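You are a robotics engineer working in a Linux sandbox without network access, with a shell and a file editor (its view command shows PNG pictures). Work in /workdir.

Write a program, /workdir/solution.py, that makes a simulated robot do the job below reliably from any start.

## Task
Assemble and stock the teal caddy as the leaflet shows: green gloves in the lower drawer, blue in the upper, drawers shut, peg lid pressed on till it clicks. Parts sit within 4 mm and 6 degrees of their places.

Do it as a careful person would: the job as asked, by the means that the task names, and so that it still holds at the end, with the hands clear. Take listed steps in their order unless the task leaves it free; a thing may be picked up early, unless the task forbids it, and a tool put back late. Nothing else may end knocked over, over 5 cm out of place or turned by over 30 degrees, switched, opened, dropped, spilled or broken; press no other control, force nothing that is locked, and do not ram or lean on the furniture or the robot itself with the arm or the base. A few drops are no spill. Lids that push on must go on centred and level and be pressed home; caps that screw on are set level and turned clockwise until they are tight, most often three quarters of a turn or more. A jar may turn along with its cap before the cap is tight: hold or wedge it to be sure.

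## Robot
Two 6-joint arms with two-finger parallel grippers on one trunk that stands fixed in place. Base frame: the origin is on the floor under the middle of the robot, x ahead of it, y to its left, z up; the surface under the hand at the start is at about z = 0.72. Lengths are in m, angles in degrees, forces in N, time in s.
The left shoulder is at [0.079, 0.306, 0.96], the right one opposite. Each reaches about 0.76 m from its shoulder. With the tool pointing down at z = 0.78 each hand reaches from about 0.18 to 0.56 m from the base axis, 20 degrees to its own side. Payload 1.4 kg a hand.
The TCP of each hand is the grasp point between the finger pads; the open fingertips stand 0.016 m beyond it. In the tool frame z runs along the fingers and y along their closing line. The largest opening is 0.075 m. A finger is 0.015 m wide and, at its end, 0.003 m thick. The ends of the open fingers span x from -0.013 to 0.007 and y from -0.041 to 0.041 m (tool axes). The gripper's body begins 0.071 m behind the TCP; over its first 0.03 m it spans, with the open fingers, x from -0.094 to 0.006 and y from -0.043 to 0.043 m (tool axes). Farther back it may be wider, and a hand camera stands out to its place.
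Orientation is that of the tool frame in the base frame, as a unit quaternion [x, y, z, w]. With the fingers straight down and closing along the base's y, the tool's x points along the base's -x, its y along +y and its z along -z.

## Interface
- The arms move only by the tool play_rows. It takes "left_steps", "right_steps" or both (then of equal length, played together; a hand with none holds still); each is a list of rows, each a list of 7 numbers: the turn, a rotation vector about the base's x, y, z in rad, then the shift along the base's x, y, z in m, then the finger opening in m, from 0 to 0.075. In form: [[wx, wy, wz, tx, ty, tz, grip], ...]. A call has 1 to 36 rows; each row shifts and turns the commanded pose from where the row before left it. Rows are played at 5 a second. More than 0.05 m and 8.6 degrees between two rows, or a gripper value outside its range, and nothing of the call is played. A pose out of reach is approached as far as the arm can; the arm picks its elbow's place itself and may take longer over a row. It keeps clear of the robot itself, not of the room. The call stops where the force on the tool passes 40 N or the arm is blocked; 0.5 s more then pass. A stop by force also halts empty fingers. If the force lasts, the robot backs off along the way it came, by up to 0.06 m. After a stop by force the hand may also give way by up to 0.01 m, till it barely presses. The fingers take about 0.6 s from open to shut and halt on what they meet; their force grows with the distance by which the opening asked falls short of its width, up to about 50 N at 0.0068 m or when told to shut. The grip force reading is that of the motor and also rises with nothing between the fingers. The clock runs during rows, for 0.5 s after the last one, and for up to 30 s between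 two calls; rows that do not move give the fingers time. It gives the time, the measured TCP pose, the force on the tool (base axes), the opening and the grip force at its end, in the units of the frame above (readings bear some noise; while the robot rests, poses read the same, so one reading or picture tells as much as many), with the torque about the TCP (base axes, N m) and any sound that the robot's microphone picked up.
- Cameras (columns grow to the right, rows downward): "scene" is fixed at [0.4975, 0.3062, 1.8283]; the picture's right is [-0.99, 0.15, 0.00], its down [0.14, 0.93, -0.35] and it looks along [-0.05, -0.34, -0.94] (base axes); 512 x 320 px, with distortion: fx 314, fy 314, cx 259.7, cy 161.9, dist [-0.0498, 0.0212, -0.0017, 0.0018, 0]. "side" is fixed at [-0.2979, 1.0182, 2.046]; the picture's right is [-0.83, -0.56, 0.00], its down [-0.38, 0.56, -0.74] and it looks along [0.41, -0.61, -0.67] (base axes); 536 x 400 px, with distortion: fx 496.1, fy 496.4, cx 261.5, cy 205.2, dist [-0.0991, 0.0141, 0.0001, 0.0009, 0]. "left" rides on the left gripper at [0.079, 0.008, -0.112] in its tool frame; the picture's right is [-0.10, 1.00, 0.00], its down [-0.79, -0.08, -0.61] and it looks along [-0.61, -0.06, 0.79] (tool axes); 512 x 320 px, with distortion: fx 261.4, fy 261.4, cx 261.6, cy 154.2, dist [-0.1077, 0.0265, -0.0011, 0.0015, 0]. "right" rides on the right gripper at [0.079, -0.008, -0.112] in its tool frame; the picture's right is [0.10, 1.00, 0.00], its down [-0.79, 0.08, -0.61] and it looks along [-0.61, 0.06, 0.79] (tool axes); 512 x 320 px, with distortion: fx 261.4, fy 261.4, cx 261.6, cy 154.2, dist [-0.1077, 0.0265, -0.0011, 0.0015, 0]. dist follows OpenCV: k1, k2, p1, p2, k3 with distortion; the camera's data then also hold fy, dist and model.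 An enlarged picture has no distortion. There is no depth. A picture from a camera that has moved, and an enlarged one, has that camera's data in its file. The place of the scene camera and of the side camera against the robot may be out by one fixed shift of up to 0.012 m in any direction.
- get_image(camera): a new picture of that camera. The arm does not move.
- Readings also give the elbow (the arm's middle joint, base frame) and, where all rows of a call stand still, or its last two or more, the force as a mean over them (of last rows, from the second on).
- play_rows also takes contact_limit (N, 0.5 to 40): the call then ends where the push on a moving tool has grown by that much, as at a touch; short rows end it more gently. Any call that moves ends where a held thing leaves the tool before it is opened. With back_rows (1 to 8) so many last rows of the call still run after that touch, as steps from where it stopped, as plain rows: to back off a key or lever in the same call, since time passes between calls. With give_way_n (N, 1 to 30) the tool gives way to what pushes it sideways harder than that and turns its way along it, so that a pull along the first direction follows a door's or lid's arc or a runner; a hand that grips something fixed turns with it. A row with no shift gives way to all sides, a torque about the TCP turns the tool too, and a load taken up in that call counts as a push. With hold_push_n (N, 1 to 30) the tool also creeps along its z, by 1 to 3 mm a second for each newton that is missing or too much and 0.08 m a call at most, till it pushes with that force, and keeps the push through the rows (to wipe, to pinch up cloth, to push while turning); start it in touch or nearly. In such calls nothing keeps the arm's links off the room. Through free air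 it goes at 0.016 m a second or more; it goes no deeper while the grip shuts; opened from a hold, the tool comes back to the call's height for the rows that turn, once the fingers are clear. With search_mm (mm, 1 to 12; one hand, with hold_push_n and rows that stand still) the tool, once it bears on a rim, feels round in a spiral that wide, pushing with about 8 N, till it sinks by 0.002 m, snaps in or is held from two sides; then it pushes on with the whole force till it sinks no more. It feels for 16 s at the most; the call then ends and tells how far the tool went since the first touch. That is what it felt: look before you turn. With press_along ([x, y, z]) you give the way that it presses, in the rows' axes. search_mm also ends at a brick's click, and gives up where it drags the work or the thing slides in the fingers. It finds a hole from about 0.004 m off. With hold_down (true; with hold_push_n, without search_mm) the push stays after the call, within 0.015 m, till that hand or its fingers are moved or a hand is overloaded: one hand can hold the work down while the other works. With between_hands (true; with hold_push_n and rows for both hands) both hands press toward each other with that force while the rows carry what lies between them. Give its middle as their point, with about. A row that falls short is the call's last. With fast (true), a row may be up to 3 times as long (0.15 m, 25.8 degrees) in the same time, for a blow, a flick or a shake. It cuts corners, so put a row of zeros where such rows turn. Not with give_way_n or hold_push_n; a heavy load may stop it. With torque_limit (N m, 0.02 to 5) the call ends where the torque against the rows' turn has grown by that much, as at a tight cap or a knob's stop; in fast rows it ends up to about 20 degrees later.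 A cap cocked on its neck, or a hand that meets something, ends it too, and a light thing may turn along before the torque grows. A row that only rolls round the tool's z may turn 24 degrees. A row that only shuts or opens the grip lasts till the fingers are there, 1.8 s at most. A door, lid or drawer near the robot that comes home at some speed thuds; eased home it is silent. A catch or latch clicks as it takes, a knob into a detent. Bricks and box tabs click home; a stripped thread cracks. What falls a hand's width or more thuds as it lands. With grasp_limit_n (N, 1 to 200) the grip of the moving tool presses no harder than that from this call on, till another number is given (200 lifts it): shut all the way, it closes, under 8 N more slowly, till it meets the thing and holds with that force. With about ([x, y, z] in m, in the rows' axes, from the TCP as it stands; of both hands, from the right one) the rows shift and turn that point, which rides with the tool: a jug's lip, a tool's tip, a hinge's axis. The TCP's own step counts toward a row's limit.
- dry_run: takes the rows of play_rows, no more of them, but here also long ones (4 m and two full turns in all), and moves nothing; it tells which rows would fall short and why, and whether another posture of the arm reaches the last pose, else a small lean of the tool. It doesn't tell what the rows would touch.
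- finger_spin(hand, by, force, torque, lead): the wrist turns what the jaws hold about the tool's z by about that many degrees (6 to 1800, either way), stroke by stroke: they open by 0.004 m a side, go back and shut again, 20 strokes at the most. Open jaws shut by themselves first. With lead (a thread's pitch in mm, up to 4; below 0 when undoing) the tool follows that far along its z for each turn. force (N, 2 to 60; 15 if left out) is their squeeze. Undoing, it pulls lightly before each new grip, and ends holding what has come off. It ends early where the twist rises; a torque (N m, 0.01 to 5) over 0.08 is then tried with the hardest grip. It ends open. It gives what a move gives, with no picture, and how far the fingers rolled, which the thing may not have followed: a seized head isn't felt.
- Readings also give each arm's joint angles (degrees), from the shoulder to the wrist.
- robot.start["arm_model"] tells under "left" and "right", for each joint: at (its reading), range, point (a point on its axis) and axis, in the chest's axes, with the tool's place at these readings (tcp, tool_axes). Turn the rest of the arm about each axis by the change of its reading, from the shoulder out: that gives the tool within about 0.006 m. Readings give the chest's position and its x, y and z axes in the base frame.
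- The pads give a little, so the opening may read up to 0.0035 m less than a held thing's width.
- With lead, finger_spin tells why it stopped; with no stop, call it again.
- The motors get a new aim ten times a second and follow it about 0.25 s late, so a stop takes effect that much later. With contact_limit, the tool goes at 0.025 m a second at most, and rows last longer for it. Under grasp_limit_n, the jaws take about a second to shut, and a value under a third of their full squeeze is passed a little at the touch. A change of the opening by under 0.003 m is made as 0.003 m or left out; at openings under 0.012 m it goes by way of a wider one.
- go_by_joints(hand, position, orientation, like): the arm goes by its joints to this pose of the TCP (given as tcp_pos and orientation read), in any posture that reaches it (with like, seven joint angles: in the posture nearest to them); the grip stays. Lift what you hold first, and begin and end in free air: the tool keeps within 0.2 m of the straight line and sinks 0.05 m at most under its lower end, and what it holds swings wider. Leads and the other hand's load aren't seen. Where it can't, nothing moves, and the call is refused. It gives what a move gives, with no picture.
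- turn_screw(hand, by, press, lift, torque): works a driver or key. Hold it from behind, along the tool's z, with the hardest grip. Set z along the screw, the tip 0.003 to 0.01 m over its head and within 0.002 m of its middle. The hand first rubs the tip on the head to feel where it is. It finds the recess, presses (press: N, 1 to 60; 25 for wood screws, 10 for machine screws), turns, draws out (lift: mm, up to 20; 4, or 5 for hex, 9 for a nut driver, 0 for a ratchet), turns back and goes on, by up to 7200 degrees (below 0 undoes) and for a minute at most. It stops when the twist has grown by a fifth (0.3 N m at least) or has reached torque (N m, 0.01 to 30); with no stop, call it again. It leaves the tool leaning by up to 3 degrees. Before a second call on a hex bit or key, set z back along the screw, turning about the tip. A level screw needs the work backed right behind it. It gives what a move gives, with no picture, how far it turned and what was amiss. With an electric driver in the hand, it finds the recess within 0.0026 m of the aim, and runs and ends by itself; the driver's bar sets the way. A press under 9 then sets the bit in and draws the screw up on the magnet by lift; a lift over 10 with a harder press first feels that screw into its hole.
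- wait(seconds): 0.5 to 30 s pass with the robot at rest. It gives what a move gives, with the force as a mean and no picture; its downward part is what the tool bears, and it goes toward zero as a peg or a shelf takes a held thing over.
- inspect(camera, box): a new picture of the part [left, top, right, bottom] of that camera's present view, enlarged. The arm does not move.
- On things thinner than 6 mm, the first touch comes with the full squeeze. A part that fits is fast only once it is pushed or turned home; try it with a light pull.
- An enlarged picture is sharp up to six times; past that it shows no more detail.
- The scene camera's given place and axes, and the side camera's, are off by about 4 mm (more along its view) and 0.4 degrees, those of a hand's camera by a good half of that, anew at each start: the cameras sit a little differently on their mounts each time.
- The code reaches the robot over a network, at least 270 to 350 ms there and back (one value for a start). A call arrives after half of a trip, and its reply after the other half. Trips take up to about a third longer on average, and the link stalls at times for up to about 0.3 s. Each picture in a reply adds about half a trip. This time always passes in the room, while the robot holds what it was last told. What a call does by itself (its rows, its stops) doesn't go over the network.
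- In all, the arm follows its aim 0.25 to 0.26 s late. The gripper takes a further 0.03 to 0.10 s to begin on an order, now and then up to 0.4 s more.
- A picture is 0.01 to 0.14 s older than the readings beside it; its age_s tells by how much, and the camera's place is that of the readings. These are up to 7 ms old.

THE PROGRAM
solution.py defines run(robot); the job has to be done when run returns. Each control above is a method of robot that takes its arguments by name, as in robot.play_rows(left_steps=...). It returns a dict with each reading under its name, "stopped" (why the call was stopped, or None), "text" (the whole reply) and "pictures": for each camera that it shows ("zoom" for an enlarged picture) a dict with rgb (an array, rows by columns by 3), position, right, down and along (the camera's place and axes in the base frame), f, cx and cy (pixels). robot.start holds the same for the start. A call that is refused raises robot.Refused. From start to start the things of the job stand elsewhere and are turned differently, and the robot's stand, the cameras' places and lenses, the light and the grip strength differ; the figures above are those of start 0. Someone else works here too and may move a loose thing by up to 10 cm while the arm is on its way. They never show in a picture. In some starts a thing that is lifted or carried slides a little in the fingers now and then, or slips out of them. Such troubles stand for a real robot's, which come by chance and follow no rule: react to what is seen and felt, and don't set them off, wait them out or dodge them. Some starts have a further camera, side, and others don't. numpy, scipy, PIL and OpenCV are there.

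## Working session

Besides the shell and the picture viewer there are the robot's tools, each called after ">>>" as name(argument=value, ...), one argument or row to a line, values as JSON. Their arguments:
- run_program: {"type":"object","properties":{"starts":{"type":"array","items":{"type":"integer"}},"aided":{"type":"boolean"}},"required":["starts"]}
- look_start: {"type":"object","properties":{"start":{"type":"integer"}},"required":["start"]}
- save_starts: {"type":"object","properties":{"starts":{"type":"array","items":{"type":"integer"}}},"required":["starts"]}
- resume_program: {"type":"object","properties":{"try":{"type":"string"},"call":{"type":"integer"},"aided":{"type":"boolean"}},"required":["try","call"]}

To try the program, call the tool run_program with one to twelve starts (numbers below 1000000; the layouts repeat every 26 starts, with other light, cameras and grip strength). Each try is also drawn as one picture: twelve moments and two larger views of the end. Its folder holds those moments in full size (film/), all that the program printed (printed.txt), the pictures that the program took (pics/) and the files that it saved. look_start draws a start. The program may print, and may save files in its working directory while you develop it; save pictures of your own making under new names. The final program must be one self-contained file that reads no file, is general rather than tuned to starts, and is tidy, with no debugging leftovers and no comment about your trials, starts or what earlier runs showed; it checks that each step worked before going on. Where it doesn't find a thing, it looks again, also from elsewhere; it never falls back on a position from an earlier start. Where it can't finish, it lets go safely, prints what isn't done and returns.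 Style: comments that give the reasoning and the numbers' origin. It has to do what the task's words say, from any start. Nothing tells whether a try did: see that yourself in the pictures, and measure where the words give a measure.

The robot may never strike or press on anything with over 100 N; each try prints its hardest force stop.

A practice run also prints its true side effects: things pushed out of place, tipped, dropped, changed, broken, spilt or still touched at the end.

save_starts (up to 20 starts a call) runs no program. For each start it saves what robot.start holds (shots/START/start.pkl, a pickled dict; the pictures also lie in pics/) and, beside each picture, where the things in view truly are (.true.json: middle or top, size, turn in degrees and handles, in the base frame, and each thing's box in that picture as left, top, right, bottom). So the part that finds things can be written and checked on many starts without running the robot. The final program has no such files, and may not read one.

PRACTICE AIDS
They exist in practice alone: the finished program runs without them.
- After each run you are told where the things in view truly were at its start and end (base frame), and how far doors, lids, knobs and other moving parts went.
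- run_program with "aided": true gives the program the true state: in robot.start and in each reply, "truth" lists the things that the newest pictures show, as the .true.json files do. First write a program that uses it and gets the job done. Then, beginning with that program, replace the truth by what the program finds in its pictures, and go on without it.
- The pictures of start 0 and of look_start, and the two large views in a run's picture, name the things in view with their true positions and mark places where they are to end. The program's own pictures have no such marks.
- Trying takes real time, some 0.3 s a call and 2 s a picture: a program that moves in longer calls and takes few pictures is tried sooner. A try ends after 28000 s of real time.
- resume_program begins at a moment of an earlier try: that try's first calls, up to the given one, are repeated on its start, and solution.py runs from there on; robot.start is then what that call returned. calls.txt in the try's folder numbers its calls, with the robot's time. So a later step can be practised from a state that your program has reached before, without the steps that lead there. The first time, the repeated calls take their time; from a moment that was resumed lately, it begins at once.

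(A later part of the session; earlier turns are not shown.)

```bash
cd /workdir && cat src/vision.py src/belief.py
```

```text
# ---------------------------------------------------------------- pictures and the edges in them

def camera_pose(data):
    R = Rotation.from_matrix(np.array([data['right'], data['down'], data['along']], float).T).as_matrix()
    return pose(R, data['position'])


def tones(rgb):
    """Log brightness and two log colour ratios: light and colour cast only shift these."""
    L = np.log(np.maximum(rgb, 0) + 12.0)
    return np.stack([L.mean(-1), L[..., 0] - L[..., 1], L[..., 2] - L[..., 1]], -1)


def is_clear(step):
    """Whether a step in tone is large enough for its sign to hold in any light."""
    return np.abs(step).max(-1, initial=0) > 0.25


def likeness(change, step):
    """How well a measured change of tone fits an expected step, from 0 to 1."""
    hue = (step[..., 1:] ** 2).sum(-1)
    by_hue = (change[..., 1:] * step[..., 1:]).sum(-1) / np.maximum(0.35 * hue, 1e-6)
    by_light = np.where(is_clear(step), change[..., 0] * np.sign(step[..., 0]) / 0.12,
                        np.minimum(np.abs(change[..., 0]) / 0.2, 0.5))
    colourless = np.clip(1.5 - np.hypot(change[..., 1], change[..., 2]) / 0.3, 0.1, 1)
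    return np.clip(np.where(hue > 0.09, by_hue, colourless * np.minimum(by_light, 1)), 0, 1)


class Picture:
    """One picture with its lens; the camera's place is a node of the belief, so that it can be fitted."""

    def __init__(self, data, node):
        self.node = node
        self.raw = data  #dev
        self.rgb = cv2.GaussianBlur(np.asarray(data['rgb'], np.float32), (0, 0), 0.8)
        self.size = np.array(self.rgb.shape[1::-1])
        self.f = np.array([data['f'], data.get('fy', data['f'])])
        self.centre = np.array([data['cx'], data['cy']])
        self.dist = np.array(data.get('dist', np.zeros(5)), float)
        self.changes, self.maps = {}, {}
        self.unclaimed = np.ones(self.rgb.shape[:2], np.float32)

    def lens(self, X):
        """Pixels of points in the camera's frame."""
        flat = X[..., :2] / np.maximum(X[..., 2:], 1e-3)
        if not self.dist.any():
            return flat * self.f + self.centre
        x, y = flat.T
        k1, k2, p1, p2, k3 = self.dist
        r2 = np.minimum(x * x + y * y, 2.5)
        s = 1 + r2 * (k1 + r2 * (k2 + r2 * k3))
        bent = [x * s + 2 * p1 * x * y + p2 * (r2 + 2 * x * x), y * s + p1 * (r2 + 2 * y * y) + 2 * p2 * x * y]
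        return np.array(bent).T * self.f + self.centre

    def project(self, X):
        return self.lens(apply(inv(self.node.world()), X))

    def inside(self, uv, margin):
        return ((uv > margin) & (uv < self.size - 1 - margin)).all(-1)

    def shows(self, thing):
        """False where a thing surely lies outside the picture."""
        X = apply(inv(self.node.world()) @ thing.world(), np.vstack([s.corners for s in thing.solids]))
        uv = self.lens(X)
        return X[:, 2].max() > 0 and (uv.max(0) > 0).all() and (uv.min(0) < self.size).all()

    def box_round(self, X):
        """The part of the picture that holds these points, for an enlargement of five times at the most."""
        uv = np.clip(self.project(X), 0, self.size)
        half = self.size / 2 * np.clip((np.ptp(uv, axis=0) / self.size).max(), 0.2, 1)
        middle = np.clip((uv.min(0) + uv.max(0)) / 2, half, self.size - half)
        return np.r_[middle - half, middle + half].astype(int).tolist()

    def at(self, uv):
        return cv2.remap(self.rgb, np.asarray(uv, np.float32), None, cv2.INTER_LINEAR, borderMode=cv2.BORDER_REPLICATE)

    def claim(self, outline):
        """Edges that belong to a known thing are poor evidence for another."""
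        for u, v in np.round(outline.uv).astype(int).tolist():
            cv2.circle(self.unclaimed, (u, v), 2, 0.4, -1)

    def edge_map(self, step, normal, slack):
        """For every second pixel, how well an edge with about this step and direction fits within slack of them."""
        way = int(round(math.atan2(normal[1], normal[0]) * 8 / math.pi)) % 16
        kind = np.r_[0, np.round(step[1:] * 3) / 3] if np.hypot(*step[1:]) > 0.3 else np.r_[np.sign(step[0]), 0, 0]
        if way >= 8:
            way, kind = way - 8, -kind
        if way not in self.changes:
            grid = np.dstack(np.meshgrid(*(np.arange(0, n, 2) for n in self.size)))
            across = 1.5 * np.array([math.cos(way * math.pi / 8), math.sin(way * math.pi / 8)])
            self.changes[way] = tones(self.at(grid + across)) - tones(self.at(grid - across))
        key = (way, slack, *kind)
        if key not in self.maps:
            fits = (255 * likeness(0.6 * self.changes[way], kind.astype(np.float32))).astype(np.uint8)
            wide = cv2.dilate(fits, cv2.getStructuringElement(cv2.MORPH_ELLIPSE, (2 * slack + 1,) * 2))
            self.maps[key] = cv2.blur(wide, (3, 3))
        return self.maps[key]


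def cast(eye, rays, things):
    """What unit rays from the eye meet first: its distance, colour and normal, and the thing's index."""
    with np.errstate(divide='ignore', invalid='ignore'):
        depth = np.where(rays[:, 2] < 0, (TRAY_Z - 0.006 - eye[2]) / rays[:, 2], np.inf)
        colour = np.tile(np.array(TABLE, float), (len(rays), 1))
        normal = np.tile([0.0, 0.0, 1.0], (len(rays), 1))
        which = np.full(len(rays), -1)
        for k, thing in enumerate(things):
            T = thing.world()
            origin, D = apply(inv(T), eye), rays @ T[:3, :3]
            balls = np.array([s.ball for s in thing.solids])
            middles = balls[:, :3] - origin
            passing = np.maximum(middles @ D.T, 0) ** 2 > ((middles ** 2).sum(1) - balls[:, 3] ** 2)[:, None]
            for j in np.flatnonzero(passing.any(1)):
                s, near = thing.solids[j], np.flatnonzero(passing[j])
                slope = s.normals @ D[near].T
                t = (s.offsets - s.normals @ origin)[:, None] / slope
                enter = np.where(slope < 0, t, -np.inf)
                t0, t1 = enter.max(0), np.where(slope >= 0, t, np.inf).min(0)
                hit = (t0 < t1) & (t0 > 0) & (t0 < depth[near])
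                i = near[hit]
                depth[i], colour[i], which[i] = t0[hit], s.colour, k
                normal[i] = s.normals[enter[:, hit].argmax(0)] @ T[:3, :3].T
    return depth, colour, normal, which


class Outline:
    """Points on those edges of a thing that a picture should show, with the step in tone across each."""

    def __init__(self, picture, thing, scene, spacing=6.0):
        self.picture, self.thing = picture, thing
        camera, T = picture.node.world(), thing.world()
        eye = camera[:3, 3]
        ends = []
        for s in thing.solids:
            facing = (s.normals @ apply(inv(T), eye) > s.offsets)[s.edge_faces]
            ends.append(s.edges[((facing[:, 0] != facing[:, 1]) | (facing.all(1) & s.crease)) & s.sharp])
        ends = np.concatenate(ends)
        span = np.linalg.norm(picture.project(apply(T, ends[:, 0])) - picture.project(apply(T, ends[:, 1])), axis=1)
        # Edges shorter than the spacing get a point by turns.
        count = np.clip(np.floor(span / spacing + np.arange(len(span)) * 0.618 % 1), 0, 300).astype(int)
        edge = np.repeat(np.arange(len(ends)), count)
        share = (np.arange(len(edge)) - np.repeat(np.cumsum(count) - count, count) + 0.5) / count[edge]
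        along = ends[edge, 1] - ends[edge, 0]
        P = ends[edge, 0] + share[:, None] * along
        X = apply(T, P)
        uv = picture.project(X)
        keep = picture.inside(uv, 4) & ((X - eye) @ camera[:3, 2] > 0.02)
        P, X, uv, along, edge = P[keep], X[keep], uv[keep], along[keep] @ T[:3, :3].T, edge[keep]
        unit = lambda v: v / np.maximum(np.linalg.norm(v, axis=1), 1e-12)[:, None]
        tangent = unit(picture.project(X + 1e-4 * unit(along)) - uv)
        rays, distance = unit(X - eye), np.linalg.norm(X - eye, axis=1)
        side = unit(np.cross(rays, along)) * 1.2 / picture.f[0]
        rays = np.array([rays, rays - side, rays + side])
        met = cast(eye, rays.reshape(-1, 3), [thing] + [t for t in scene if t is not thing])
        depth, colour, normal, which = (a.reshape((3, len(P)) + a.shape[1:]) for a in met)
        # Light comes from above: an upright face shows about 0.65 as bright as a level one.
        tone = tones(colour[1:] * (0.65 + 0.35 * normal[1:, :, 2:]))
        step = tone[1] - tone[0]
        folded = (normal[1] * normal[2]).sum(1) < 0.9
        depth = np.minimum(depth, 9)
        jumps = np.abs(depth[1] - depth[2]) > 0.008
        # Inside corners lie in soft shadow, so a step in brightness alone can't be counted on there.
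        hollow = ~jumps & (((depth[1, :, None] * rays[1] - depth[2, :, None] * rays[2]) * normal[2]).sum(1) > 1e-5)
        step[hollow, 0] = np.clip(step[hollow, 0], -0.2, 0.2)
        unhidden = (depth[0] > distance - 0.0005) & (np.minimum(depth[1], depth[2]) > distance - 0.03)
        keep = unhidden & (folded | jumps | (np.abs(step).max(1, initial=0) > 0.1)) & (which[1:] == 0).any(0)
        self.points, self.uv, self.step, self.tangent = P[keep], uv[keep], step[keep], tangent[keep]
        self.normal = self.tangent @ np.array([[0.0, 1.0], [-1.0, 0.0]])
        self.clear = is_clear(self.step)
        # All points of an edge share its error in the model, so together they count as one measurement of it.
        self.shared = np.bincount(edge[keep])[edge[keep]] * (thing.blur * picture.f[0] / distance[keep]) ** 2

    def measure(self, reach):
        """Looks this many pixels to both sides of each point for steps like the expected one."""
        offsets = np.arange(-reach - 2, reach + 3.0)
        line = self.uv[:, None] + offsets[:, None] * self.normal[:, None]
        profile = sum(self.picture.at(line + k * self.tangent[:, None]) for k in (-2, -1, 0, 1, 2)) / 5
        slope = np.linalg.norm(profile[:, 2:] - profile[:, :-2], axis=2)
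        before, here, after = slope[:, :-2], slope[:, 1:-1], slope[:, 2:]
        peak = (here >= before) & (here > after) & self.picture.inside(line[:, 2:-2], 1)
        tone = tones(profile)
        self.found = offsets[2:-2] + peak * 0.5 * (before - after) / np.minimum(before - 2 * here + after, -1e-6)
        self.quality = peak * likeness(tone[:, 4:] - tone[:, :-4], self.step[:, None]) * here / (here + 6.0)

    def match(self, spread):
        """Each point's distance (px) to its likeliest step, and the weight that this deserves."""
        moved = ((self.picture.project(apply(self.thing.world(), self.points)) - self.uv) * self.normal).sum(1)
        gap = self.found - moved[:, None]
        weight = self.quality / (1 + (gap / spread) ** 2) ** 2
        best = np.arange(len(gap)), weight.argmax(1)
        return gap[best], weight[best]

    def slopes(self):
        """How far each point moves across its edge (px) with a twist of the thing about the base's origin."""
        camera = self.picture.node.world()
        X = apply(self.thing.world(), self.points)
        C = apply(inv(camera), X)
        n = self.normal * self.picture.f
        g = (np.c_[n, -(n * C[:, :2]).sum(1) / C[:, 2]] / C[:, 2:]) @ camera[:3, :3].T
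        return np.c_[g, np.cross(X, g)]

    def hits(self):
        """For each clear edge point, how surely it lies on a fitting step."""
        return np.minimum(self.match(2.0)[1][self.clear] / 0.4, 1)


# ---------------------------------------------------------------- what is believed about places

def spreads(mm, degrees):
    """Standard deviations of a twist, from those along and about the three axes."""
    return np.r_[np.broadcast_to(mm, 3) / 1000.0, np.radians(np.broadcast_to(degrees, 3))]


class Node:
    """A frame that hangs on a parent frame, or on the base. Its error is a twist in its own axes."""

    def __init__(self, local, parent=None, solids=(), blur=0.0005):
        self.local, self.parent, self.solids, self.blur = local, parent, list(solids), blur
        self.slot = None

    def world(self):
        return self.local if self.parent is None else self.parent.world() @ self.local

    def state(self):
        return self.local, self.parent

    def restore(self, state):
        self.local, self.parent = state

    def nudge(self, change):
        self.local = nudged(self.local, change)

    def slopes(self):
        return adjoint(self.world())


class Belief:
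    """The nodes with the joint covariance of their errors: an iterated Kalman filter whose measurements are edges."""

    def __init__(self):
        self.nodes, self.P = [], np.zeros((0, 0))

    def add(self, node, spread):
        node.slot = slice(len(self.P), len(self.P) + len(spread))
        self.nodes.append(node)
        self.P = np.pad(self.P, (0, len(spread)))
        self.loosen(node, spread)
        return node

    def loosen(self, node, spread, frame=None):
        """Adds doubt about a node, along its own axes or those of a frame given in them."""
        root = np.diag(spread) if frame is None else adjoint(frame) * spread
        self.P[node.slot, node.slot] += root @ root.T

    def put(self, node, local, parent, spread, frame=None):
        """Sets a node's place anew, whatever was believed of it before."""
        node.local, node.parent = local, parent
        self.P[node.slot], self.P[:, node.slot] = 0, 0
        self.loosen(node, spread, frame)

    def slopes(self, node):
        """The twist of the node about the base's origin for each error in the belief."""
        A = np.zeros((6, len(self.P)))
        while node is not None:
            A[:, node.slot] = node.slopes()
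            node = node.parent
        return A

    def rehang(self, node, parent):
        """Gives a node another parent and leaves it where it is."""
        T = node.world()
        F = np.eye(len(self.P))
        F[node.slot] = adjoint(inv(T)) @ (self.slopes(node) - self.slopes(parent))
        node.local, node.parent = (T if parent is None else inv(parent.world()) @ T), parent
        self.P = F @ self.P @ F.T

    def nudge(self, change):
        for node in self.nodes:
            if np.abs(change[node.slot]).max() > 1e-6:
                node.nudge(change[node.slot])

    def save(self):
        return [node.state() for node in self.nodes], self.P.copy()

    def restore(self, saved):
        for node, state in zip(self.nodes, saved[0]):
            node.restore(state)
        self.P = saved[1].copy()

    def outlines(self, pictures, things, scene):
        return [o for o in (Outline(p, t, scene) for p in pictures for t in things if p.shows(t)) if len(o.points) >= 4]

    def relative(self, outline):
        return self.slopes(outline.thing) - self.slopes(outline.picture.node)

    def doubts(self, outlines):
        """The belief's three main errors for these outlines, one spread each, and how many pixels each moves them."""
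        root = np.linalg.cholesky(self.P)
        J = np.vstack([o.slopes() @ self.relative(o) for o in outlines]) @ root
        squares, ways = np.linalg.eigh(J.T @ J)
        # An edge shows only the part of a shift that runs across it: half of it, in the mean of squares.
        return ways.T[:-4:-1] @ root.T, np.sqrt(2 * np.abs(squares[:-4:-1]) / len(J))

    def fit(self, pictures, things, scene, reaches, start=None):
        """Moves the nodes till the things' edges lie on those in the pictures; tells each thing's hits."""
        prior = np.linalg.inv(self.P)
        total = np.zeros(len(prior)) if start is None else start.copy()
        self.nudge(total)
        for reach in reaches:
            outlines = self.outlines(pictures, things, scene)
            links = [self.relative(o) for o in outlines]
            for o in outlines:
                o.measure(reach)
            for spread in reach * np.array([0.8, 0.55, 0.4, 0.35]):
                H, b = prior.copy(), -prior @ total
                for o, A in zip(outlines, links):
                    gap, weight = o.match(spread)
                    J = o.slopes()
                    weighed = J.T * weight / (max(1.2, spread) ** 2 + o.shared)
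                    H += A.T @ (weighed @ J) @ A
                    b += A.T @ (weighed @ gap)
                change = np.linalg.solve(H, b)
                self.nudge(change)
                total += change
        self.P = np.linalg.inv(H)
        self.P = (self.P + self.P.T) / 2
        return {t: np.concatenate([[]] + [o.hits() for o in outlines if o.thing is t]) for t in things}

    def register(self, pictures, things, scene):
        """Fits things as widely as the doubt about them calls for. A poor fit leaves the belief as it was."""
        outlines = self.outlines(pictures, things, scene)
        if not outlines:
            return {}
        things = list(dict.fromkeys(o.thing for o in outlines))
        ways, sizes = self.doubts(outlines)
        reaches = [r for r in (18, 10, 5) if r < 4 * np.linalg.norm(sizes)] + [3]
        # Beyond about 8 px a fit may settle on the wrong edges, so it is also begun from either side.
        starts = sorted(itertools.product(*[(0, 1.3, -1.3) if size > 6 else (0,) for size in sizes]), key=np.linalg.norm)
        saved, best = self.save(), (-1.0,)
        for start in starts[:19]:
            self.restore(saved)
            hits = self.fit(pictures, things, scene, reaches, np.array(start) @ ways)
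            best = max(best, (support(*hits.values()), hits, self.save()), key=lambda result: result[0])
            if best[0] > 0.72:
                break
        self.restore(best[2] if best[0] > SEEN else saved)
        return best[1]


# Right fits find 0.6 to 0.9 of their edge points, wrong ones mostly under 0.4.
SEEN = 0.45


def support(*hits):
    """The share of expected edge points that were found; a handful of points proves little."""
    return float(sum(np.sum(h) for h in hits) / (sum(len(h) for h in hits) + 4))


def candidates(picture, thing, scene, places, stances):
    """Tries a thing at all these places (4 mm apart) in all these stances; gives the likeliest poses, best first."""
    camera = inv(picture.node.world())
    places = places[picture.inside(picture.project(places), 0)]
    if not len(places):
        return []
    middle = places[np.linalg.norm(places - places.mean(0), axis=1).argmin()]
    slack = int(np.clip(round(0.001 * picture.f[0] / apply(camera, middle)[2]), 1, 3))
    found = []
    for stance in stances:
        model = Node(pose(None, middle) @ stance, None, thing.solids)
        o = Outline(picture, model, scene, 4.0)
        probes = np.random.default_rng(0).permutation(np.flatnonzero(o.clear))[:60]
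        if len(probes) < 8:
            continue
        left, score = apply(camera, places), np.zeros(len(places))
        for k, i in enumerate(probes):
            uv = picture.lens(left + camera[:3, :3] @ apply(stance, o.points[i]))
            u, v = np.clip(uv + 1, 0, picture.size - 1).astype(int).T
            score += picture.edge_map(o.step[i], o.normal[i], slack)[v // 2, u // 2] * picture.unclaimed[v, u]
            if k in (7, 19):
                best = np.argsort(-score)[:max(len(score) // 6, 50)]
                left, score = left[best], score[best]
        found += [(score[i] / 255 / len(probes), pose(None, apply(inv(camera), left[i])) @ stance)
                  for i in np.argsort(-score)[:12]]
    chosen = []
    for score, T in sorted(found, key=lambda pair: -pair[0]):
        if score > 0.3 and all(apart(T, other)[0] > 10 or apart(T, other)[1] > 25 for other in chosen):
            chosen.append(T)
            if len(chosen) == 6:
                break
    return chosen
```

```bash
cd /workdir && cat src/arm.py src/plan.py
```

```text
# ---------------------------------------------------------------- an arm

class Joints(Node):
    """The arm from its foot to its tool. Its errors: each joint's zero, and how far each yields under its load."""

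    def __init__(self, chain, foot):
        super().__init__(np.eye(4), foot)
        self.chain, self.home, self.error = chain, foot.local.copy(), np.zeros(12)
        self.read(chain.at)

    def load(self, q):
        """Gravity's torque on the joints (N m) for rough link masses; only its pattern over postures matters."""
        T, P, A = self.chain.links(q)
        places = np.array([P[1], (P[1] + P[2]) / 2, (P[2] + P[3]) / 2, P[3], P[5], apply(T, [-0.04, 0, -0.11])])
        weights = np.outer([0, 1.3, 1.0, 0.45, 0.35, 0.7], [0, 0, -9.81])
        return np.array([np.cross(places[i:] - P[i], weights[i:]).sum(0) @ A[i] for i in range(6)])

    def read(self, q):
        self.q, self.torque = q, self.load(q)
        self.restore(self.error)

    def state(self):
        return self.error

    def restore(self, state):
        self.error = state
        T, self.points, self.axes = self.chain.links(self.q + self.offsets(self.torque))
        self.local = inv(self.home) @ T

    def offsets(self, torque):
        return self.error[:6] + self.error[6:] * torque

    def nudge(self, change):
        self.restore(self.error + change)

    def slopes(self):
        J = adjoint(self.parent.world() @ inv(self.home)) @ np.c_[np.cross(self.points, self.axes), self.axes].T
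        return np.c_[J, J * self.torque]


def between(A, B, share):
    return pose(rot(share * rotvec(B[:3, :3] @ A[:3, :3].T)) @ A[:3, :3], A[:3, 3] + share * (B[:3, 3] - A[:3, 3]))


def line(A, B, pace):
    """Poses from A (left out) to B, at most pace mm apart; a degree counts as 4 mm, about the hand's length."""
    mm, degrees = apart(A, B)
    n = max(1, math.ceil(max(mm, 4 * degrees) / pace))
    return [between(A, B, (k + 1) / n) for k in range(n)]


class Arm:
    """Moves one hand to true poses, through what is believed about its errors."""

    # Half the dead zone that friction gives each joint, from the lag between command and reading.
    PLAY = np.radians([0.12, 0.22, 0.22, 0.2, 0.2, 0.12])
    # What the joints' errors leave unexplained; it changes with the posture.
    DRIFT = spreads(1.0, 0.2)
    OPEN = 0.075

    def __init__(self, robot, belief, hand):
        self.robot, self.belief, self.hand = robot, belief, hand
        start = robot.start
        self.chain = Chain(start['arm_model'][hand], pose(np.array(start['chest axes']).T, start['chest position']))
        self.mount = inv(self.chain.tool) @ camera_pose(start['pictures'][hand])
        self.foot = belief.add(Node(pose(None, self.chain.point[0])), spreads(5, 0.4))
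        self.joints = belief.add(Joints(self.chain, self.foot), np.radians([2.5] * 6 + [0.01, 0.1, 0.3, 0.5, 0.5, 0.01]))
        self.tool = belief.add(Node(np.eye(4), self.joints, hand_shape(self.OPEN), 0.0007), self.DRIFT)
        self.camera = belief.add(Node(self.mount, self.tool), spreads(2.5, 0.25))
        self.view = Picture(start['pictures'][hand], self.camera)
        self.back = wrist_shape(1000 * self.mount[1, 3])
        self.command, self.aim = self.chain.tool, self.chain.at
        self.way, self.bias = np.zeros(6), np.zeros(6)
        self.opening = self.grip = start[hand + '_opening']
        self.held = self.width = self.reply = None
        self.calibrated = self.parked = False
        self.skins = {}

    def skin(self, opening):
        """Points all over the hand at this opening."""
        key = round(opening, 3)
        if key not in self.skins:
            self.skins[key] = np.vstack([skin(hand_shape(key)[1:] + self.back[1:], 0.005),
                                         skin(hand_shape(key)[:1] + self.back[:1], 0.012)])
        return self.skins[key]

    def bones(self, T):
        """Points along the arm and the hand's camera with the tool at T."""
        P = self.chain.links(self.chain.inverse(T)[0][0])[1]
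        joints = np.vstack([P[[1, 2, 3, 5]], apply(T, [(-0.04, 0, -0.09), (0, 0, -0.02), self.mount[:3, 3]])])
        return np.vstack([np.linspace(a, b, 6) for a, b in zip(joints, joints[1:])])

    def note(self, T):
        """Takes in a reading of the tool's pose."""
        q = self.chain.inverse(T)[0][0]
        moved = np.linalg.norm(q - self.joints.q)
        self.joints.read(q)
        if moved > 0.003:
            kept, slot = math.exp(-moved / 0.6), self.tool.slot
            self.tool.local = between(np.eye(4), self.tool.local, kept)
            self.belief.P[slot] *= kept
            self.belief.P[:, slot] *= kept
            self.belief.loosen(self.tool, np.hypot(self.DRIFT * math.sqrt(1 - kept ** 2), spreads(0.25, 0.04)))

    def picture(self, points=None):
        """The camera's whole view, or the part round these points enlarged."""
        if points is None:
            data = self.robot.get_image(camera=self.hand)['pictures'][self.hand]
        else:
            data = self.robot.inspect(camera=self.hand, box=self.view.box_round(points))['pictures']['zoom']
        self.note(camera_pose(data) @ inv(self.mount))
        return Picture(data, self.camera)

    def solve(self, poses, exact=True):
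        """The joint readings at which the tool truly has these poses, and the elbow's bend there."""
        q, bend = self.chain.inverse(self.joints.home @ inv(self.foot.local) @ np.array(poses) @ inv(self.tool.local))
        torques = np.array([self.joints.load(each) for each in q]) if exact else self.joints.torque
        return q - self.joints.offsets(torques), bend

    def ease(self, poses):
        """0 where a pose is barely reached, 1 where elbow, joint ranges and trunk leave plenty of room."""
        q, bend = self.solve(poses, False)
        margin = np.minimum(q - self.chain.range[:, 0], self.chain.range[:, 1] - q).min(1)
        # The robot keeps the hand's camera clear of its shoulders and the beam under them; these limits are dry_run's.
        x, _, z = self.chain.carry(q, self.mount[:3, 3]).T
        ahead = x - np.interp(z, (0.9, 0.95), (0.197, 0.16))
        return np.min([(np.degrees(bend) - 14) / 28, (np.degrees(margin) - 2) / 12, ahead / 0.015], 0, initial=1)

    def follow(self, angles, free=True, **options):
        """Plays rows that lead the joints through these readings. Only in free air is the lag learnt."""
        rows = []
        for q in angles:
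            self.way = np.clip(self.way + 2 * (q - self.aim) / self.PLAY, -1, 1)
            self.aim = q
            goal = self.chain.forward(q + self.bias + self.PLAY * self.way)
            for T in line(self.command, goal, 34):
                rows.append([*rotvec(T[:3, :3] @ self.command[:3, :3].T), *(T[:3, 3] - self.command[:3, 3]), self.grip])
                self.command = T
        for first in range(0, len(rows), 36):
            amiss = self.play(rows[first:first + 36], **options)
            if amiss:
                return amiss
        if free:
            self.bias += 0.8 * np.clip(self.aim - self.joints.q, -0.02, 0.02)
            self.aim = self.joints.q
        return None

    def play(self, rows, **options):
        """Tells why the rows were stopped or fell short, if they did."""
        self.reply = self.robot.play_rows(**{self.hand + '_steps': np.array(rows, float).tolist()}, **options)
        reading = pose(Rotation.from_quat(self.reply[self.hand + '_orientation']).as_matrix(), self.reply[self.hand + '_tcp_pos'])
        self.note(reading)
        self.opening = self.reply[self.hand + '_opening']
        self.tool.solids = hand_shape(self.opening)
        tell(self)  #dev
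        amiss = self.reply['stopped'] or next((self.reply[key] for key in self.reply if 'out of reach' in key), None)
        if amiss or 'hold_push_n' in options:
            # The robot goes on from the pose that it got to.
            self.command, self.aim, self.way = reading, self.joints.q, np.zeros(6)
        return amiss

    def move(self, *goals, pace=10, **options):
        """Straight from goal to goal, pace mm a row."""
        poses, self.parked = [self.tool.world()], False
        for goal in goals:
            poses += line(poses[-1], goal, pace)
        return self.follow(self.solve(poses[1:])[0], **options)

    def settle(self, goal, within, pace=3):
        """Moves till the tool is within so many mm of the goal, as far as friction lets it."""
        for _ in range(4):
            mm, degrees = apart(self.tool.world(), goal)
            if max(mm, 2 * degrees) < within:
                break
            self.move(goal, pace=pace)

    def set_grip(self, opening, **options):
        self.grip = float(np.clip(opening, 0, self.OPEN))
        self.play([[0] * 6 + [self.grip]] * 2, **options)


# ---------------------------------------------------------------- room for the hand, and choice of grasp

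class Relief:
    """The height of everything on the tray in 1 mm cells, also grown by several gaps.

    A pose that clears it can be reached and left straight from above.
    """

    GAPS = (0, 2, 4, 7, 14)

    def __init__(self, things, tray):
        self.origin, self.shape = tray.world()[:2, 3] - (0.45, 0.65), (900, 1300)
        self.height = np.full(self.shape, TRAY_Z, np.float32)
        for T, solids in [(tray.world(), SHAPES['beyond'])] + [(t.world(), t.solids) for t in things]:
            for s in solids:
                self.add(T, s)
        self.grown = {}

    def add(self, T, solid):
        V = apply(T, solid.corners)
        cells = np.clip(np.round((V[:, :2] - self.origin) * 1000), 0, np.array(self.shape) - 1).astype(np.int32)
        low = cells.min(0)
        mask = np.zeros(cells.max(0) - low + 1, np.uint8)
        cv2.fillConvexPoly(mask, cv2.convexHull(np.ascontiguousarray((cells - low)[:, ::-1])), 1)
        ij = np.argwhere(mask) + low
        N = solid.normals @ T[:3, :3].T
        offsets, up = solid.offsets + N @ T[:3, 3], N[:, 2] > 0.3
        z = ((offsets[up] - (ij / 1000 + self.origin) @ N[up, :2].T) / N[up, 2]).min(1, initial=V[:, 2].max())
        self.height[tuple(ij.T)] = np.maximum(self.height[tuple(ij.T)], z)

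    def rise(self, poses, points, gap):
        """How far each pose of these points has to rise to keep this gap (mm); below 0 where it has more."""
        if gap not in self.grown:
            disc = cv2.getStructuringElement(cv2.MORPH_ELLIPSE, (2 * gap + 1,) * 2)
            self.grown[gap] = cv2.dilate(self.height, disc) + np.float32(gap / 1000)
        poses, points, rises = np.array(poses, np.float32), points.astype(np.float32), [np.zeros(0)]
        for first in range(0, len(poses), 100):
            T = poses[first:first + 100]
            X = T[:, :3, :3] @ points.T + T[:, :3, 3:]
            i, j = (np.clip(((X[:, k] - np.float32(self.origin[k])) * 1000 + 0.5).astype(np.int32), 0, self.shape[k] - 1)
                    for k in (0, 1))
            rises.append((self.grown[gap][i, j] - X[:, 2]).max(1))
        return np.concatenate(rises)

    def room(self, poses, points):
        """A mark for the gap that each pose keeps: below 0 where it collides, 1 from 7 mm on."""
        marks, left = np.full(len(poses), -1.0), np.arange(len(poses))
        for gap, mark in zip(self.GAPS, (0.1, 0.55, 0.9, 1.0)):
            left = left[self.rise(poses[left], points, gap) < 0]
            marks[left] = mark
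        return marks


def pinches(width, azimuths, tilts, places, cost=lambda *place: 0.0):
    """Grasps of an upright part: the tool's pose in the part's frame, the width (m) and a cost.

    The places are the TCP's (forward, up) in mm. A steep tool sees more, so lean costs a little.
    """
    return [(turn(z=azimuth) @ shift(x, 0, z) @ aim(0, tilt), width / 1000, tilt / 400 + cost(x, z))
            for x, z in places for azimuth in azimuths for tilt in tilts]


ALL_ROUND, EITHER_END, TILTS = range(0, 360, 10), (0, 180), range(10, 61, 5)
GRASPS = dict(
    long=pinches(4, [0], TILTS, [(x, 55) for x in range(-60, 1, 10)], lambda x, z: abs(x) / 500),
    short=pinches(4, [0], TILTS, [(x, 42) for x in range(-25, 6, 10)], lambda x, z: abs(x + 5) / 300),
    drawer=pinches(9.4, [0], TILTS, itertools.product((-90, -92, -94, -96), (26, 29, 32)), lambda x, z: (z - x) / 100),
    green=pinches(55, EITHER_END, TILTS, itertools.product((-45, -35, -25), (18, 22)), lambda x, z: (z - x) / 500),
    lid=pinches(22, ALL_ROUND, TILTS, [(0, 33)]),
    tape=pinches(49, ALL_ROUND, TILTS, [(0, 19)]),
    red=pinches(56, EITHER_END, TILTS, [(-3, 68), (-3, 74)], lambda x, z: z / 200),
    pink=pinches(22, ALL_ROUND, TILTS, [(0, 106)]),
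    brown=pinches(18, ALL_ROUND, TILTS, [(0, 74)]),
    yellow=pinches(39, ALL_ROUND, TILTS, [(0, 74)]),
    purple=pinches(35, ALL_ROUND, TILTS, [(0, 68)]),
    caddy=[(shift(0, 26.5, 0) @ G, width, cost) for G, width, cost in
           pinches(3, [0], TILTS, [(x, 96) for x in range(-60, 1, 15)], lambda x, z: abs(x) / 300)])
GRASPS['blue'] = GRASPS['green']


def approach_opening(width):
    """9 mm to spare on either side, as far as the hand opens."""
    return min(width + 0.018, Arm.OPEN)


def worth(*marks):
    """The worst mark decides; the others break ties."""
    return np.min(marks, 0) + 0.1 * np.sum(marks, 0)


class Choice:
    """The grasps by which one arm can pick a part up where it is now."""

    def __init__(self, arm, part, relief):
        self.arm, self.part = arm, part
        G, widths, costs = (np.array(column) for column in zip(*GRASPS[part.kind]))
        picks = part.world() @ G
        marks = np.minimum(arm.ease(picks), arm.ease(shift(0, 0, 60) @ picks))
        rooms = np.full(len(G), -1.0)
        for width in set(widths):
            i = np.flatnonzero((marks > 0) & (widths == width))
            rooms[i] = relief.room(picks[i], arm.skin(approach_opening(width)))
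        good = rooms > 0
        self.grasps, self.widths, self.costs = G[good], widths[good], costs[good] - costs.min()
        self.eases, self.rooms = marks[good], rooms[good]

    def placings(self, ways):
        """For each way (poses that the part goes through) and each grasp: the tool's poses, and the ease of the worst."""
        tools = np.array(ways)[:, None] @ self.grasps[None, :, None]
        return tools, self.arm.ease(tools).reshape(tools.shape[:3]).min(2)

    def best(self, ways, costs, relief):
        """The best pair of way and grasp, as (worth, way's index, grasp, width)."""
        best = (-9.0, None, None, None)
        if not len(self.grasps):
            return best
        tools, eases = self.placings(ways)
        costs = np.add.outer(costs, self.costs)
        hoped = worth(*np.broadcast_arrays(eases, self.eases, self.rooms, 1.0)) - costs
        for k in np.argsort(-hoped, None)[:3000]:
            i, j = np.unravel_index(k, hoped.shape)
            if hoped[i, j] <= best[0]:
                break
            room = relief.room(tools[i, j, -1:], self.arm.skin(self.widths[j] + 0.005))[0]
            value = worth(eases[i, j], self.eases[j], self.rooms[j], room) - costs[i, j]
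            if min(room, eases[i, j]) > 0 and value > best[0]:
                best = (value, i, self.grasps[j], self.widths[j])
        return best
```

```bash
cd /workdir && cat src/bench.py
```

```text
# ---------------------------------------------------------------- finding things and handling them

class Trouble(Exception):
    """Something did not go as planned; another attempt may mend it."""


class Thing(Node):
    def __init__(self, kind):
        super().__init__(np.eye(4), None, SHAPES[kind], 0.003 if kind == 'tray' else 0.0005)
        self.kind = kind
        corners = np.vstack([s.corners for s in self.solids])
        self.low, self.high = corners.min(0), corners.max(0)

    def skin(self):
        return skin(self.solids, 0.004)


def mosaic(tiles):
    """One picture from enlarged parts of the same view."""
    f = tiles[0]['f']
    spans = [(np.array([[0, 0], t['rgb'].shape[1::-1]]) - (t['cx'], t['cy'])) * f / t['f'] for t in tiles]
    low, high = np.min(spans, (0, 1)), np.max(spans, (0, 1))
    rgb = np.zeros(np.r_[(high - low)[::-1], 3].astype(int), np.uint8)
    for tile, span in zip(tiles, spans):
        M = np.c_[np.eye(2) * f / tile['f'], span[0] - low]
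        cv2.warpAffine(np.asarray(tile['rgb'], np.uint8), M, rgb.shape[1::-1], rgb, cv2.INTER_LINEAR, cv2.BORDER_TRANSPARENT)
    return dict(rgb=rgb, f=f, cx=-low[0], cy=-low[1])


def grid(T, x, y):
    """Places 4 mm apart, up to x and y mm from the middle of T."""
    return apply(T, np.array(np.meshgrid(np.arange(-x, x, 4), np.arange(-y, y, 4), [0])).reshape(3, -1).T / 1000)


# What lies on the tray, coloured and large things first, with the turns (degrees) in which each looks different.
YAWS = dict(caddy=range(0, 360, 4), green=range(-90, 90, 9), blue=range(-90, 90, 9), red=range(-90, 90, 10),
            tape=[0], pink=[0], yellow=[0], purple=[0], brown=[0],
            drawer=range(0, 360, 6), lid=range(-90, 90, 6), long=range(-88, 90, 4), short=range(-90, 90, 9))
COUNTS, PLATES = dict(drawer=2, short=3), ('long', 'short')
# A thing that stands on the tray is level and at its height, wherever else it may be.
STANDING = spreads([30, 30, 0.2], [0.1, 0.1, 20])


class Bench:
    """The tray with what stands on it, and the two arms that work there."""

    def __init__(self, robot):
        self.robot, self.belief = robot, Belief()
        self.overhead = self.belief.add(Node(camera_pose(robot.start['pictures']['scene'])), spreads(8, 0.4))
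        self.arms = [Arm(robot, self.belief, hand) for hand in ('left', 'right')]
        self.tray = self.belief.add(Thing('tray'), STANDING)
        self.tray.local = pose(None, (0.55, 0, TRAY_Z))
        self.things, self.missing = [], [self.new(kind) for kind in YAWS for _ in range(COUNTS.get(kind, 1))]
        self.caddy = self.missing[0]
        self.watcher = None

    def new(self, kind):
        return self.belief.add(Thing(kind), STANDING)

    def scene(self):
        return [self.tray] + self.things + [arm.tool for arm in self.arms]

    def standing(self):
        return [t for t in self.things if all(t is not arm.held for arm in self.arms)]

    def relief(self, *without):
        return Relief([self.tray] + [t for t in self.standing() if t not in without], self.tray)

    # ---- looking from above

    def sightings(self, picture, thing, places, stances):
        """Where a thing might stand: its pose, and the pixels of its edges with their hits. The belief stays as it is."""
        saved, found = self.belief.save(), []
        for T in candidates(picture, thing, [self.tray] if thing is not self.tray else [], places, stances):
            self.belief.put(thing, T, None, STANDING)
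            self.belief.fit([picture], [thing], self.scene(), (6, 4))
            for o in self.belief.outlines([picture], [thing], self.scene()):
                o.measure(3)
                found.append((thing.kind, thing.world(), tuple(o.uv[o.clear].astype(int).T[::-1]), o.hits()))
            self.belief.restore(saved)
        return found

    def adopt(self, picture, thing, T):
        self.belief.put(thing, T, None, STANDING)
        self.belief.fit([picture], [thing], self.scene(), (4, 3))
        picture.claim(Outline(picture, thing, self.scene(), 2))

    def vacant(self, places):
        """Those of the places on which nothing stands."""
        for t in self.standing():
            X = apply(inv(t.world()), places)
            places = places[~((X > t.low - 0.008) & (X < t.high + 0.008))[:, :2].all(1)]
        return places

    def find_tray(self):
        self.use()
        for _ in range(3):
            self.view = Picture(self.robot.get_image(camera='scene')['pictures']['scene'], self.overhead)
            found = self.sightings(self.view, self.tray, grid(pose(None, (0.55, 0, TRAY_Z)), 200, 300),
                                   [turn(z=yaw) for yaw in range(-30, 31, 2)])
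            score, T = max([(SEEN, None)] + [(support(hits), T) for _, T, _, hits in found], key=lambda pair: pair[0])
            if T is not None:
                return self.adopt(self.view, self.tray, T)
        raise Trouble('the parts tray is not seen')

    def overview(self):
        """The tray from the scene camera, in tiles enlarged three times: about a pixel a millimetre."""
        self.use()
        uv = self.view.project(apply(self.tray.world(), list(itertools.product((-0.2, 0.2), (-0.4, 0.4), (0, 0.1)))))
        low, high, size = np.maximum(uv.min(0), 0), np.minimum(uv.max(0), self.view.size), self.view.size // 3
        corners = [np.linspace(min(a, b - s), b - s, math.ceil((b - a) / (0.93 * s))) for a, b, s in zip(low, high, size)]
        boxes = [np.r_[corner, corner + size].astype(int).tolist() for corner in itertools.product(*corners)]
        return Picture(mosaic([self.robot.inspect(camera='scene', box=b)['pictures']['zoom'] for b in boxes]), self.overhead)

    def survey(self):
        """Checks that everything is where it is believed to be, and searches the tray for what is not."""
        picture = self.overview()
        for thing in [self.tray] + self.standing():
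            picture.claim(Outline(picture, thing, self.scene(), 2))
        # A drawer's wall looks like a divider, so the sighting that explains the most edges is taken first.
        for least in 0.58, 0.52, SEEN:
            places = self.vacant(grid(self.tray.world(), 185, 385))
            found = [s for thing in {t.kind: t for t in self.missing}.values()
                     for s in self.sightings(picture, thing, places, [turn(z=yaw) for yaw in YAWS[thing.kind]])]
            while found:
                shares = [hits * picture.unclaimed[pixels] for _, _, pixels, hits in found]
                k = np.argmax([np.sum(hits - SEEN) for hits in shares])
                score, (kind, T) = support(shares[k]), found.pop(k)[:2]
                thing = next((t for t in self.missing if t.kind == kind), None)
                if score > least and thing and len(self.vacant(T[None, :3, 3])):
                    self.adopt(picture, thing, T)
                    note('found', kind, score, thing.world()[:2, 3] * 1000, heading(T))  #dev
                    self.missing.remove(thing)
                    self.things.append(thing)
                    if kind + '_holder' in SHAPES:
                        holder = self.new(kind + '_holder')
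                        self.belief.put(holder, np.eye(4), thing, spreads([1, 0.3, 0.1], 0.3))
                        self.belief.rehang(holder, None)
                        self.things.append(holder)
        show(self, picture, 'survey')  #dev

    # ---- looking with a hand's camera

    def look(self, arm, *wanted):
        """Fits the fingers, then what stands, then what is held. Raises Trouble if a wanted thing doesn't show."""
        pictures, scene, held = [arm.picture()], self.scene(), arm.held
        hits = self.belief.register(pictures, [arm.tool], scene)
        if held and self.watcher:
            pictures.append(self.watcher.picture(apply(held.world(), list(itertools.product(
                *zip(held.low - (0.03, 0.03, 0.05), held.high + (0.03, 0.03, 0.015)))))))
        for thing in wanted:
            if thing.parent is None:
                self.belief.loosen(thing, spreads([1.5, 1.5, 0.1], [0.05, 0.05, 1]))
        hits.update(self.belief.register(pictures, self.standing(), scene))
        if held and (self.watcher or held.kind not in PLATES):
            # The pads fix a held thing across their faces; along them it may have slid or swung.
            self.belief.loosen(held, spreads([3, 0.1, 3], [0.1, 5, 0.1]), inv(held.local))
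            hits.update(self.belief.register(pictures, [held], scene))
        show(self, pictures, arm.hand, hits)  #dev
        for thing in wanted:
            if support(hits.get(thing, [])) < SEEN:
                raise Trouble(f'the {thing.kind} is not where it was')

    def watch(self, worker, part, T, tools):
        """A hand's camera can't tell a held part's depth, so the other hand is set to see it from the side, near pose T."""
        arm = self.arms[worker is self.arms[0]]
        scene = [Node(T, None, part.solids), Node(tools[-1], None, hand_shape(0.01) + worker.back), self.caddy]
        points = apply(T, np.random.default_rng(0).permutation(part.skin())[:100])
        bones = np.vstack([worker.bones(tool) for tool in tools])

        def merit(view):
            eye = apply(view, arm.mount[:3, 3])
            rays = (points - eye) / np.linalg.norm(points - eye, axis=1)[:, None]
            gap = np.linalg.norm(arm.bones(view)[:, None] - bones, axis=2).min()
            # Hands and links are up to 0.11 m thick; a view 30 degrees off the worker's own is good enough.
            return min(np.mean(cast(eye, rays, scene)[3] == 0), (gap - 0.12) / 0.05, 2 * abs(rays.mean(0) @ tools[-1][:3, 1]))

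        # At a tilt of 68 degrees less its elevation the camera has the part in view below the fingers.
        views = np.array([pose(None, points.mean(0)) @ turn(z=azimuth) @ turn(y=elevation) @ shift(-distance, 0, 0) @ turn(y=-elevation)
                          @ aim(0, 68 - elevation) @ pose(None, -arm.mount[:3, 3]) for azimuth in range(-90, 91, 10)
                          for elevation in (36, 44, 52) for distance in (340, 400, 460)])
        views = views[arm.ease(views) > 0.3]
        merits = [merit(view) for view in views]
        if self.watcher is not arm or merit(arm.tool.world()) < max(merits) - 0.15:
            self.use(arm)
            self.travel(arm, views[np.argmax(merits)])
            self.look(arm)
        self.watcher = arm
        note('watch', merit(arm.tool.world()), max(merits), arm.tool.world()[:3, 3] * 1000)  #dev

    def calibrate(self, arm):
        """A few looks at the tray from well above it teach the belief the arm's errors."""
        side = 1 if arm.hand == 'left' else -1
        for x, y, z, azimuth, tilt in (-110, 180, 230, 0, 5), (-90, 130, 200, -35, 20), (-60, 200, 190, 20, 30), (-110, 90, 190, 0, 12):
            spot = apply(self.tray.world(), (x / 1000, side * y / 1000, z / 1000))
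            self.travel(arm, pose(None, spot) @ aim(side * azimuth, tilt))
            self.look(arm)
        arm.calibrated = True

    # ---- moving

    def use(self, *arms):
        """Arms that aren't needed wait beside the trunk, out of the way and out of the scene camera's view."""
        for arm in self.arms:
            if arm not in arms and not arm.parked:
                side = 1 if arm.hand == 'left' else -1
                self.travel(arm, pose(None, (0.2, side * 0.45, 0.96)) @ aim(side * 45, 10))
                arm.parked, self.watcher = True, None
        for arm in arms:
            if arm and not arm.calibrated:
                self.calibrate(arm)

    def body(self, arm):
        """Points all over the hand and what it holds, in the tool's frame."""
        points = arm.skin(max(arm.grip, arm.opening))
        return np.vstack([points, apply(arm.held.local, arm.held.skin())]) if arm.held else points

    def route(self, arm, goal):
        """Poses that pass over everything, along the arc that the joints describe or, where that is better, inside it."""
        start, relief, body = arm.tool.world(), self.relief(), self.body(arm)
        a, b = arm.chain.inverse([start, goal])[0]
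        shares = np.linspace(0, 1, 3 + int(np.abs(b - a).max() / 0.03))
        arc = [start] + [arm.chain.forward(a + (b - a) * s) for s in shares[1:-1]] + [goal]
        routes = []
        for inward in 0, 25, 50, 90:
            poses = [shift(-inward * math.sin(math.pi * s), 0, 0) @ T for s, T in zip(shares, arc)]
            rises = np.maximum(relief.rise(poses, body, 14) + 0.008, 0)
            rises = np.max([rises, np.r_[rises[1:], 0], np.r_[0, rises[:-1]]], 0)
            rises = np.minimum(np.maximum.accumulate(rises), np.maximum.accumulate(rises[::-1])[::-1])
            poses = [shift(0, 0, 1000 * rise) @ T for rise, T in zip(rises, poses)]
            routes.append((rises.max() + inward / 4000 + np.clip(0.1 - arm.ease(poses), 0, 1).mean(), poses))
        return min(routes, key=lambda route: route[0])[1]

    def travel(self, arm, goal):
        """Up, across and down."""
        start, poses = arm.tool.world(), self.route(arm, goal)
        note('  route top', 1000 * max(T[2, 3] for T in poses), 'ease', arm.ease(poses).min())  #dev
        # Each corner is named twice, so that the lagging arm doesn't cut it.
        up, down = line(start, poses[0], 14), line(poses[-1], goal, 12)
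        self.go(arm, *up, *poses[:-1:3], poses[-1], poses[-1], *down, pace=34)

    def go(self, arm, *goals, **options):
        if max(apart(arm.tool.world(), T)[0] for T in goals) > 0.3 or len(goals) > 1:
            stopped = arm.move(*goals, **options)
            if stopped:
                raise Trouble(f'the {arm.hand} arm was stopped: {stopped}')

    def pick(self, arm, part, grasp, width):
        """Comes down on a part in steps, looking at each, and shuts the fingers on it."""
        self.use(arm, self.watcher)
        arm.grip = approach_opening(width)
        self.travel(arm, shift(0, 0, 45) @ part.world() @ grasp)
        self.look(arm, part)
        self.go(arm, shift(0, 0, 20) @ part.world() @ grasp, pace=7)
        self.look(arm, part)
        self.go(arm, part.world() @ grasp, pace=5)
        arm.settle(part.world() @ grasp, 1.8)
        arm.set_grip(0, grasp_limit_n=SQUEEZE.get(part.kind, 200))
        # The pads give, so the opening reads up to 3.5 mm less than the part is wide.
        if not -0.0045 < arm.opening - width < 0.003:
            raise Trouble(f'the fingers shut to {1000 * arm.opening:.1f} mm on the {part.kind}')
        slack = twist_between(part.world() @ grasp, arm.tool.world()) * (1, 0, 1, 0, 1, 0)
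        self.belief.put(part, inv(nudged(grasp, slack)), arm.tool, spreads([2, 0.3, 2], [0.5, 2, 0.5]), grasp)
        arm.held, arm.width = part, width

    def let_go(self, arm, parent):
        part, arm.held = arm.held, None
        self.belief.rehang(part, parent)
        self.belief.loosen(part, spreads(1.5, 1.5))
        # Openings under 12 mm are only reached by way of a wider one.
        arm.set_grip(max(arm.width + 0.007, 0.013))


# Things that may give in a grip are held with this many newtons; all others with the full squeeze.
SQUEEZE = dict(green=20, blue=20, red=20, purple=20, yellow=25, tape=25, pink=30, brown=30)
```

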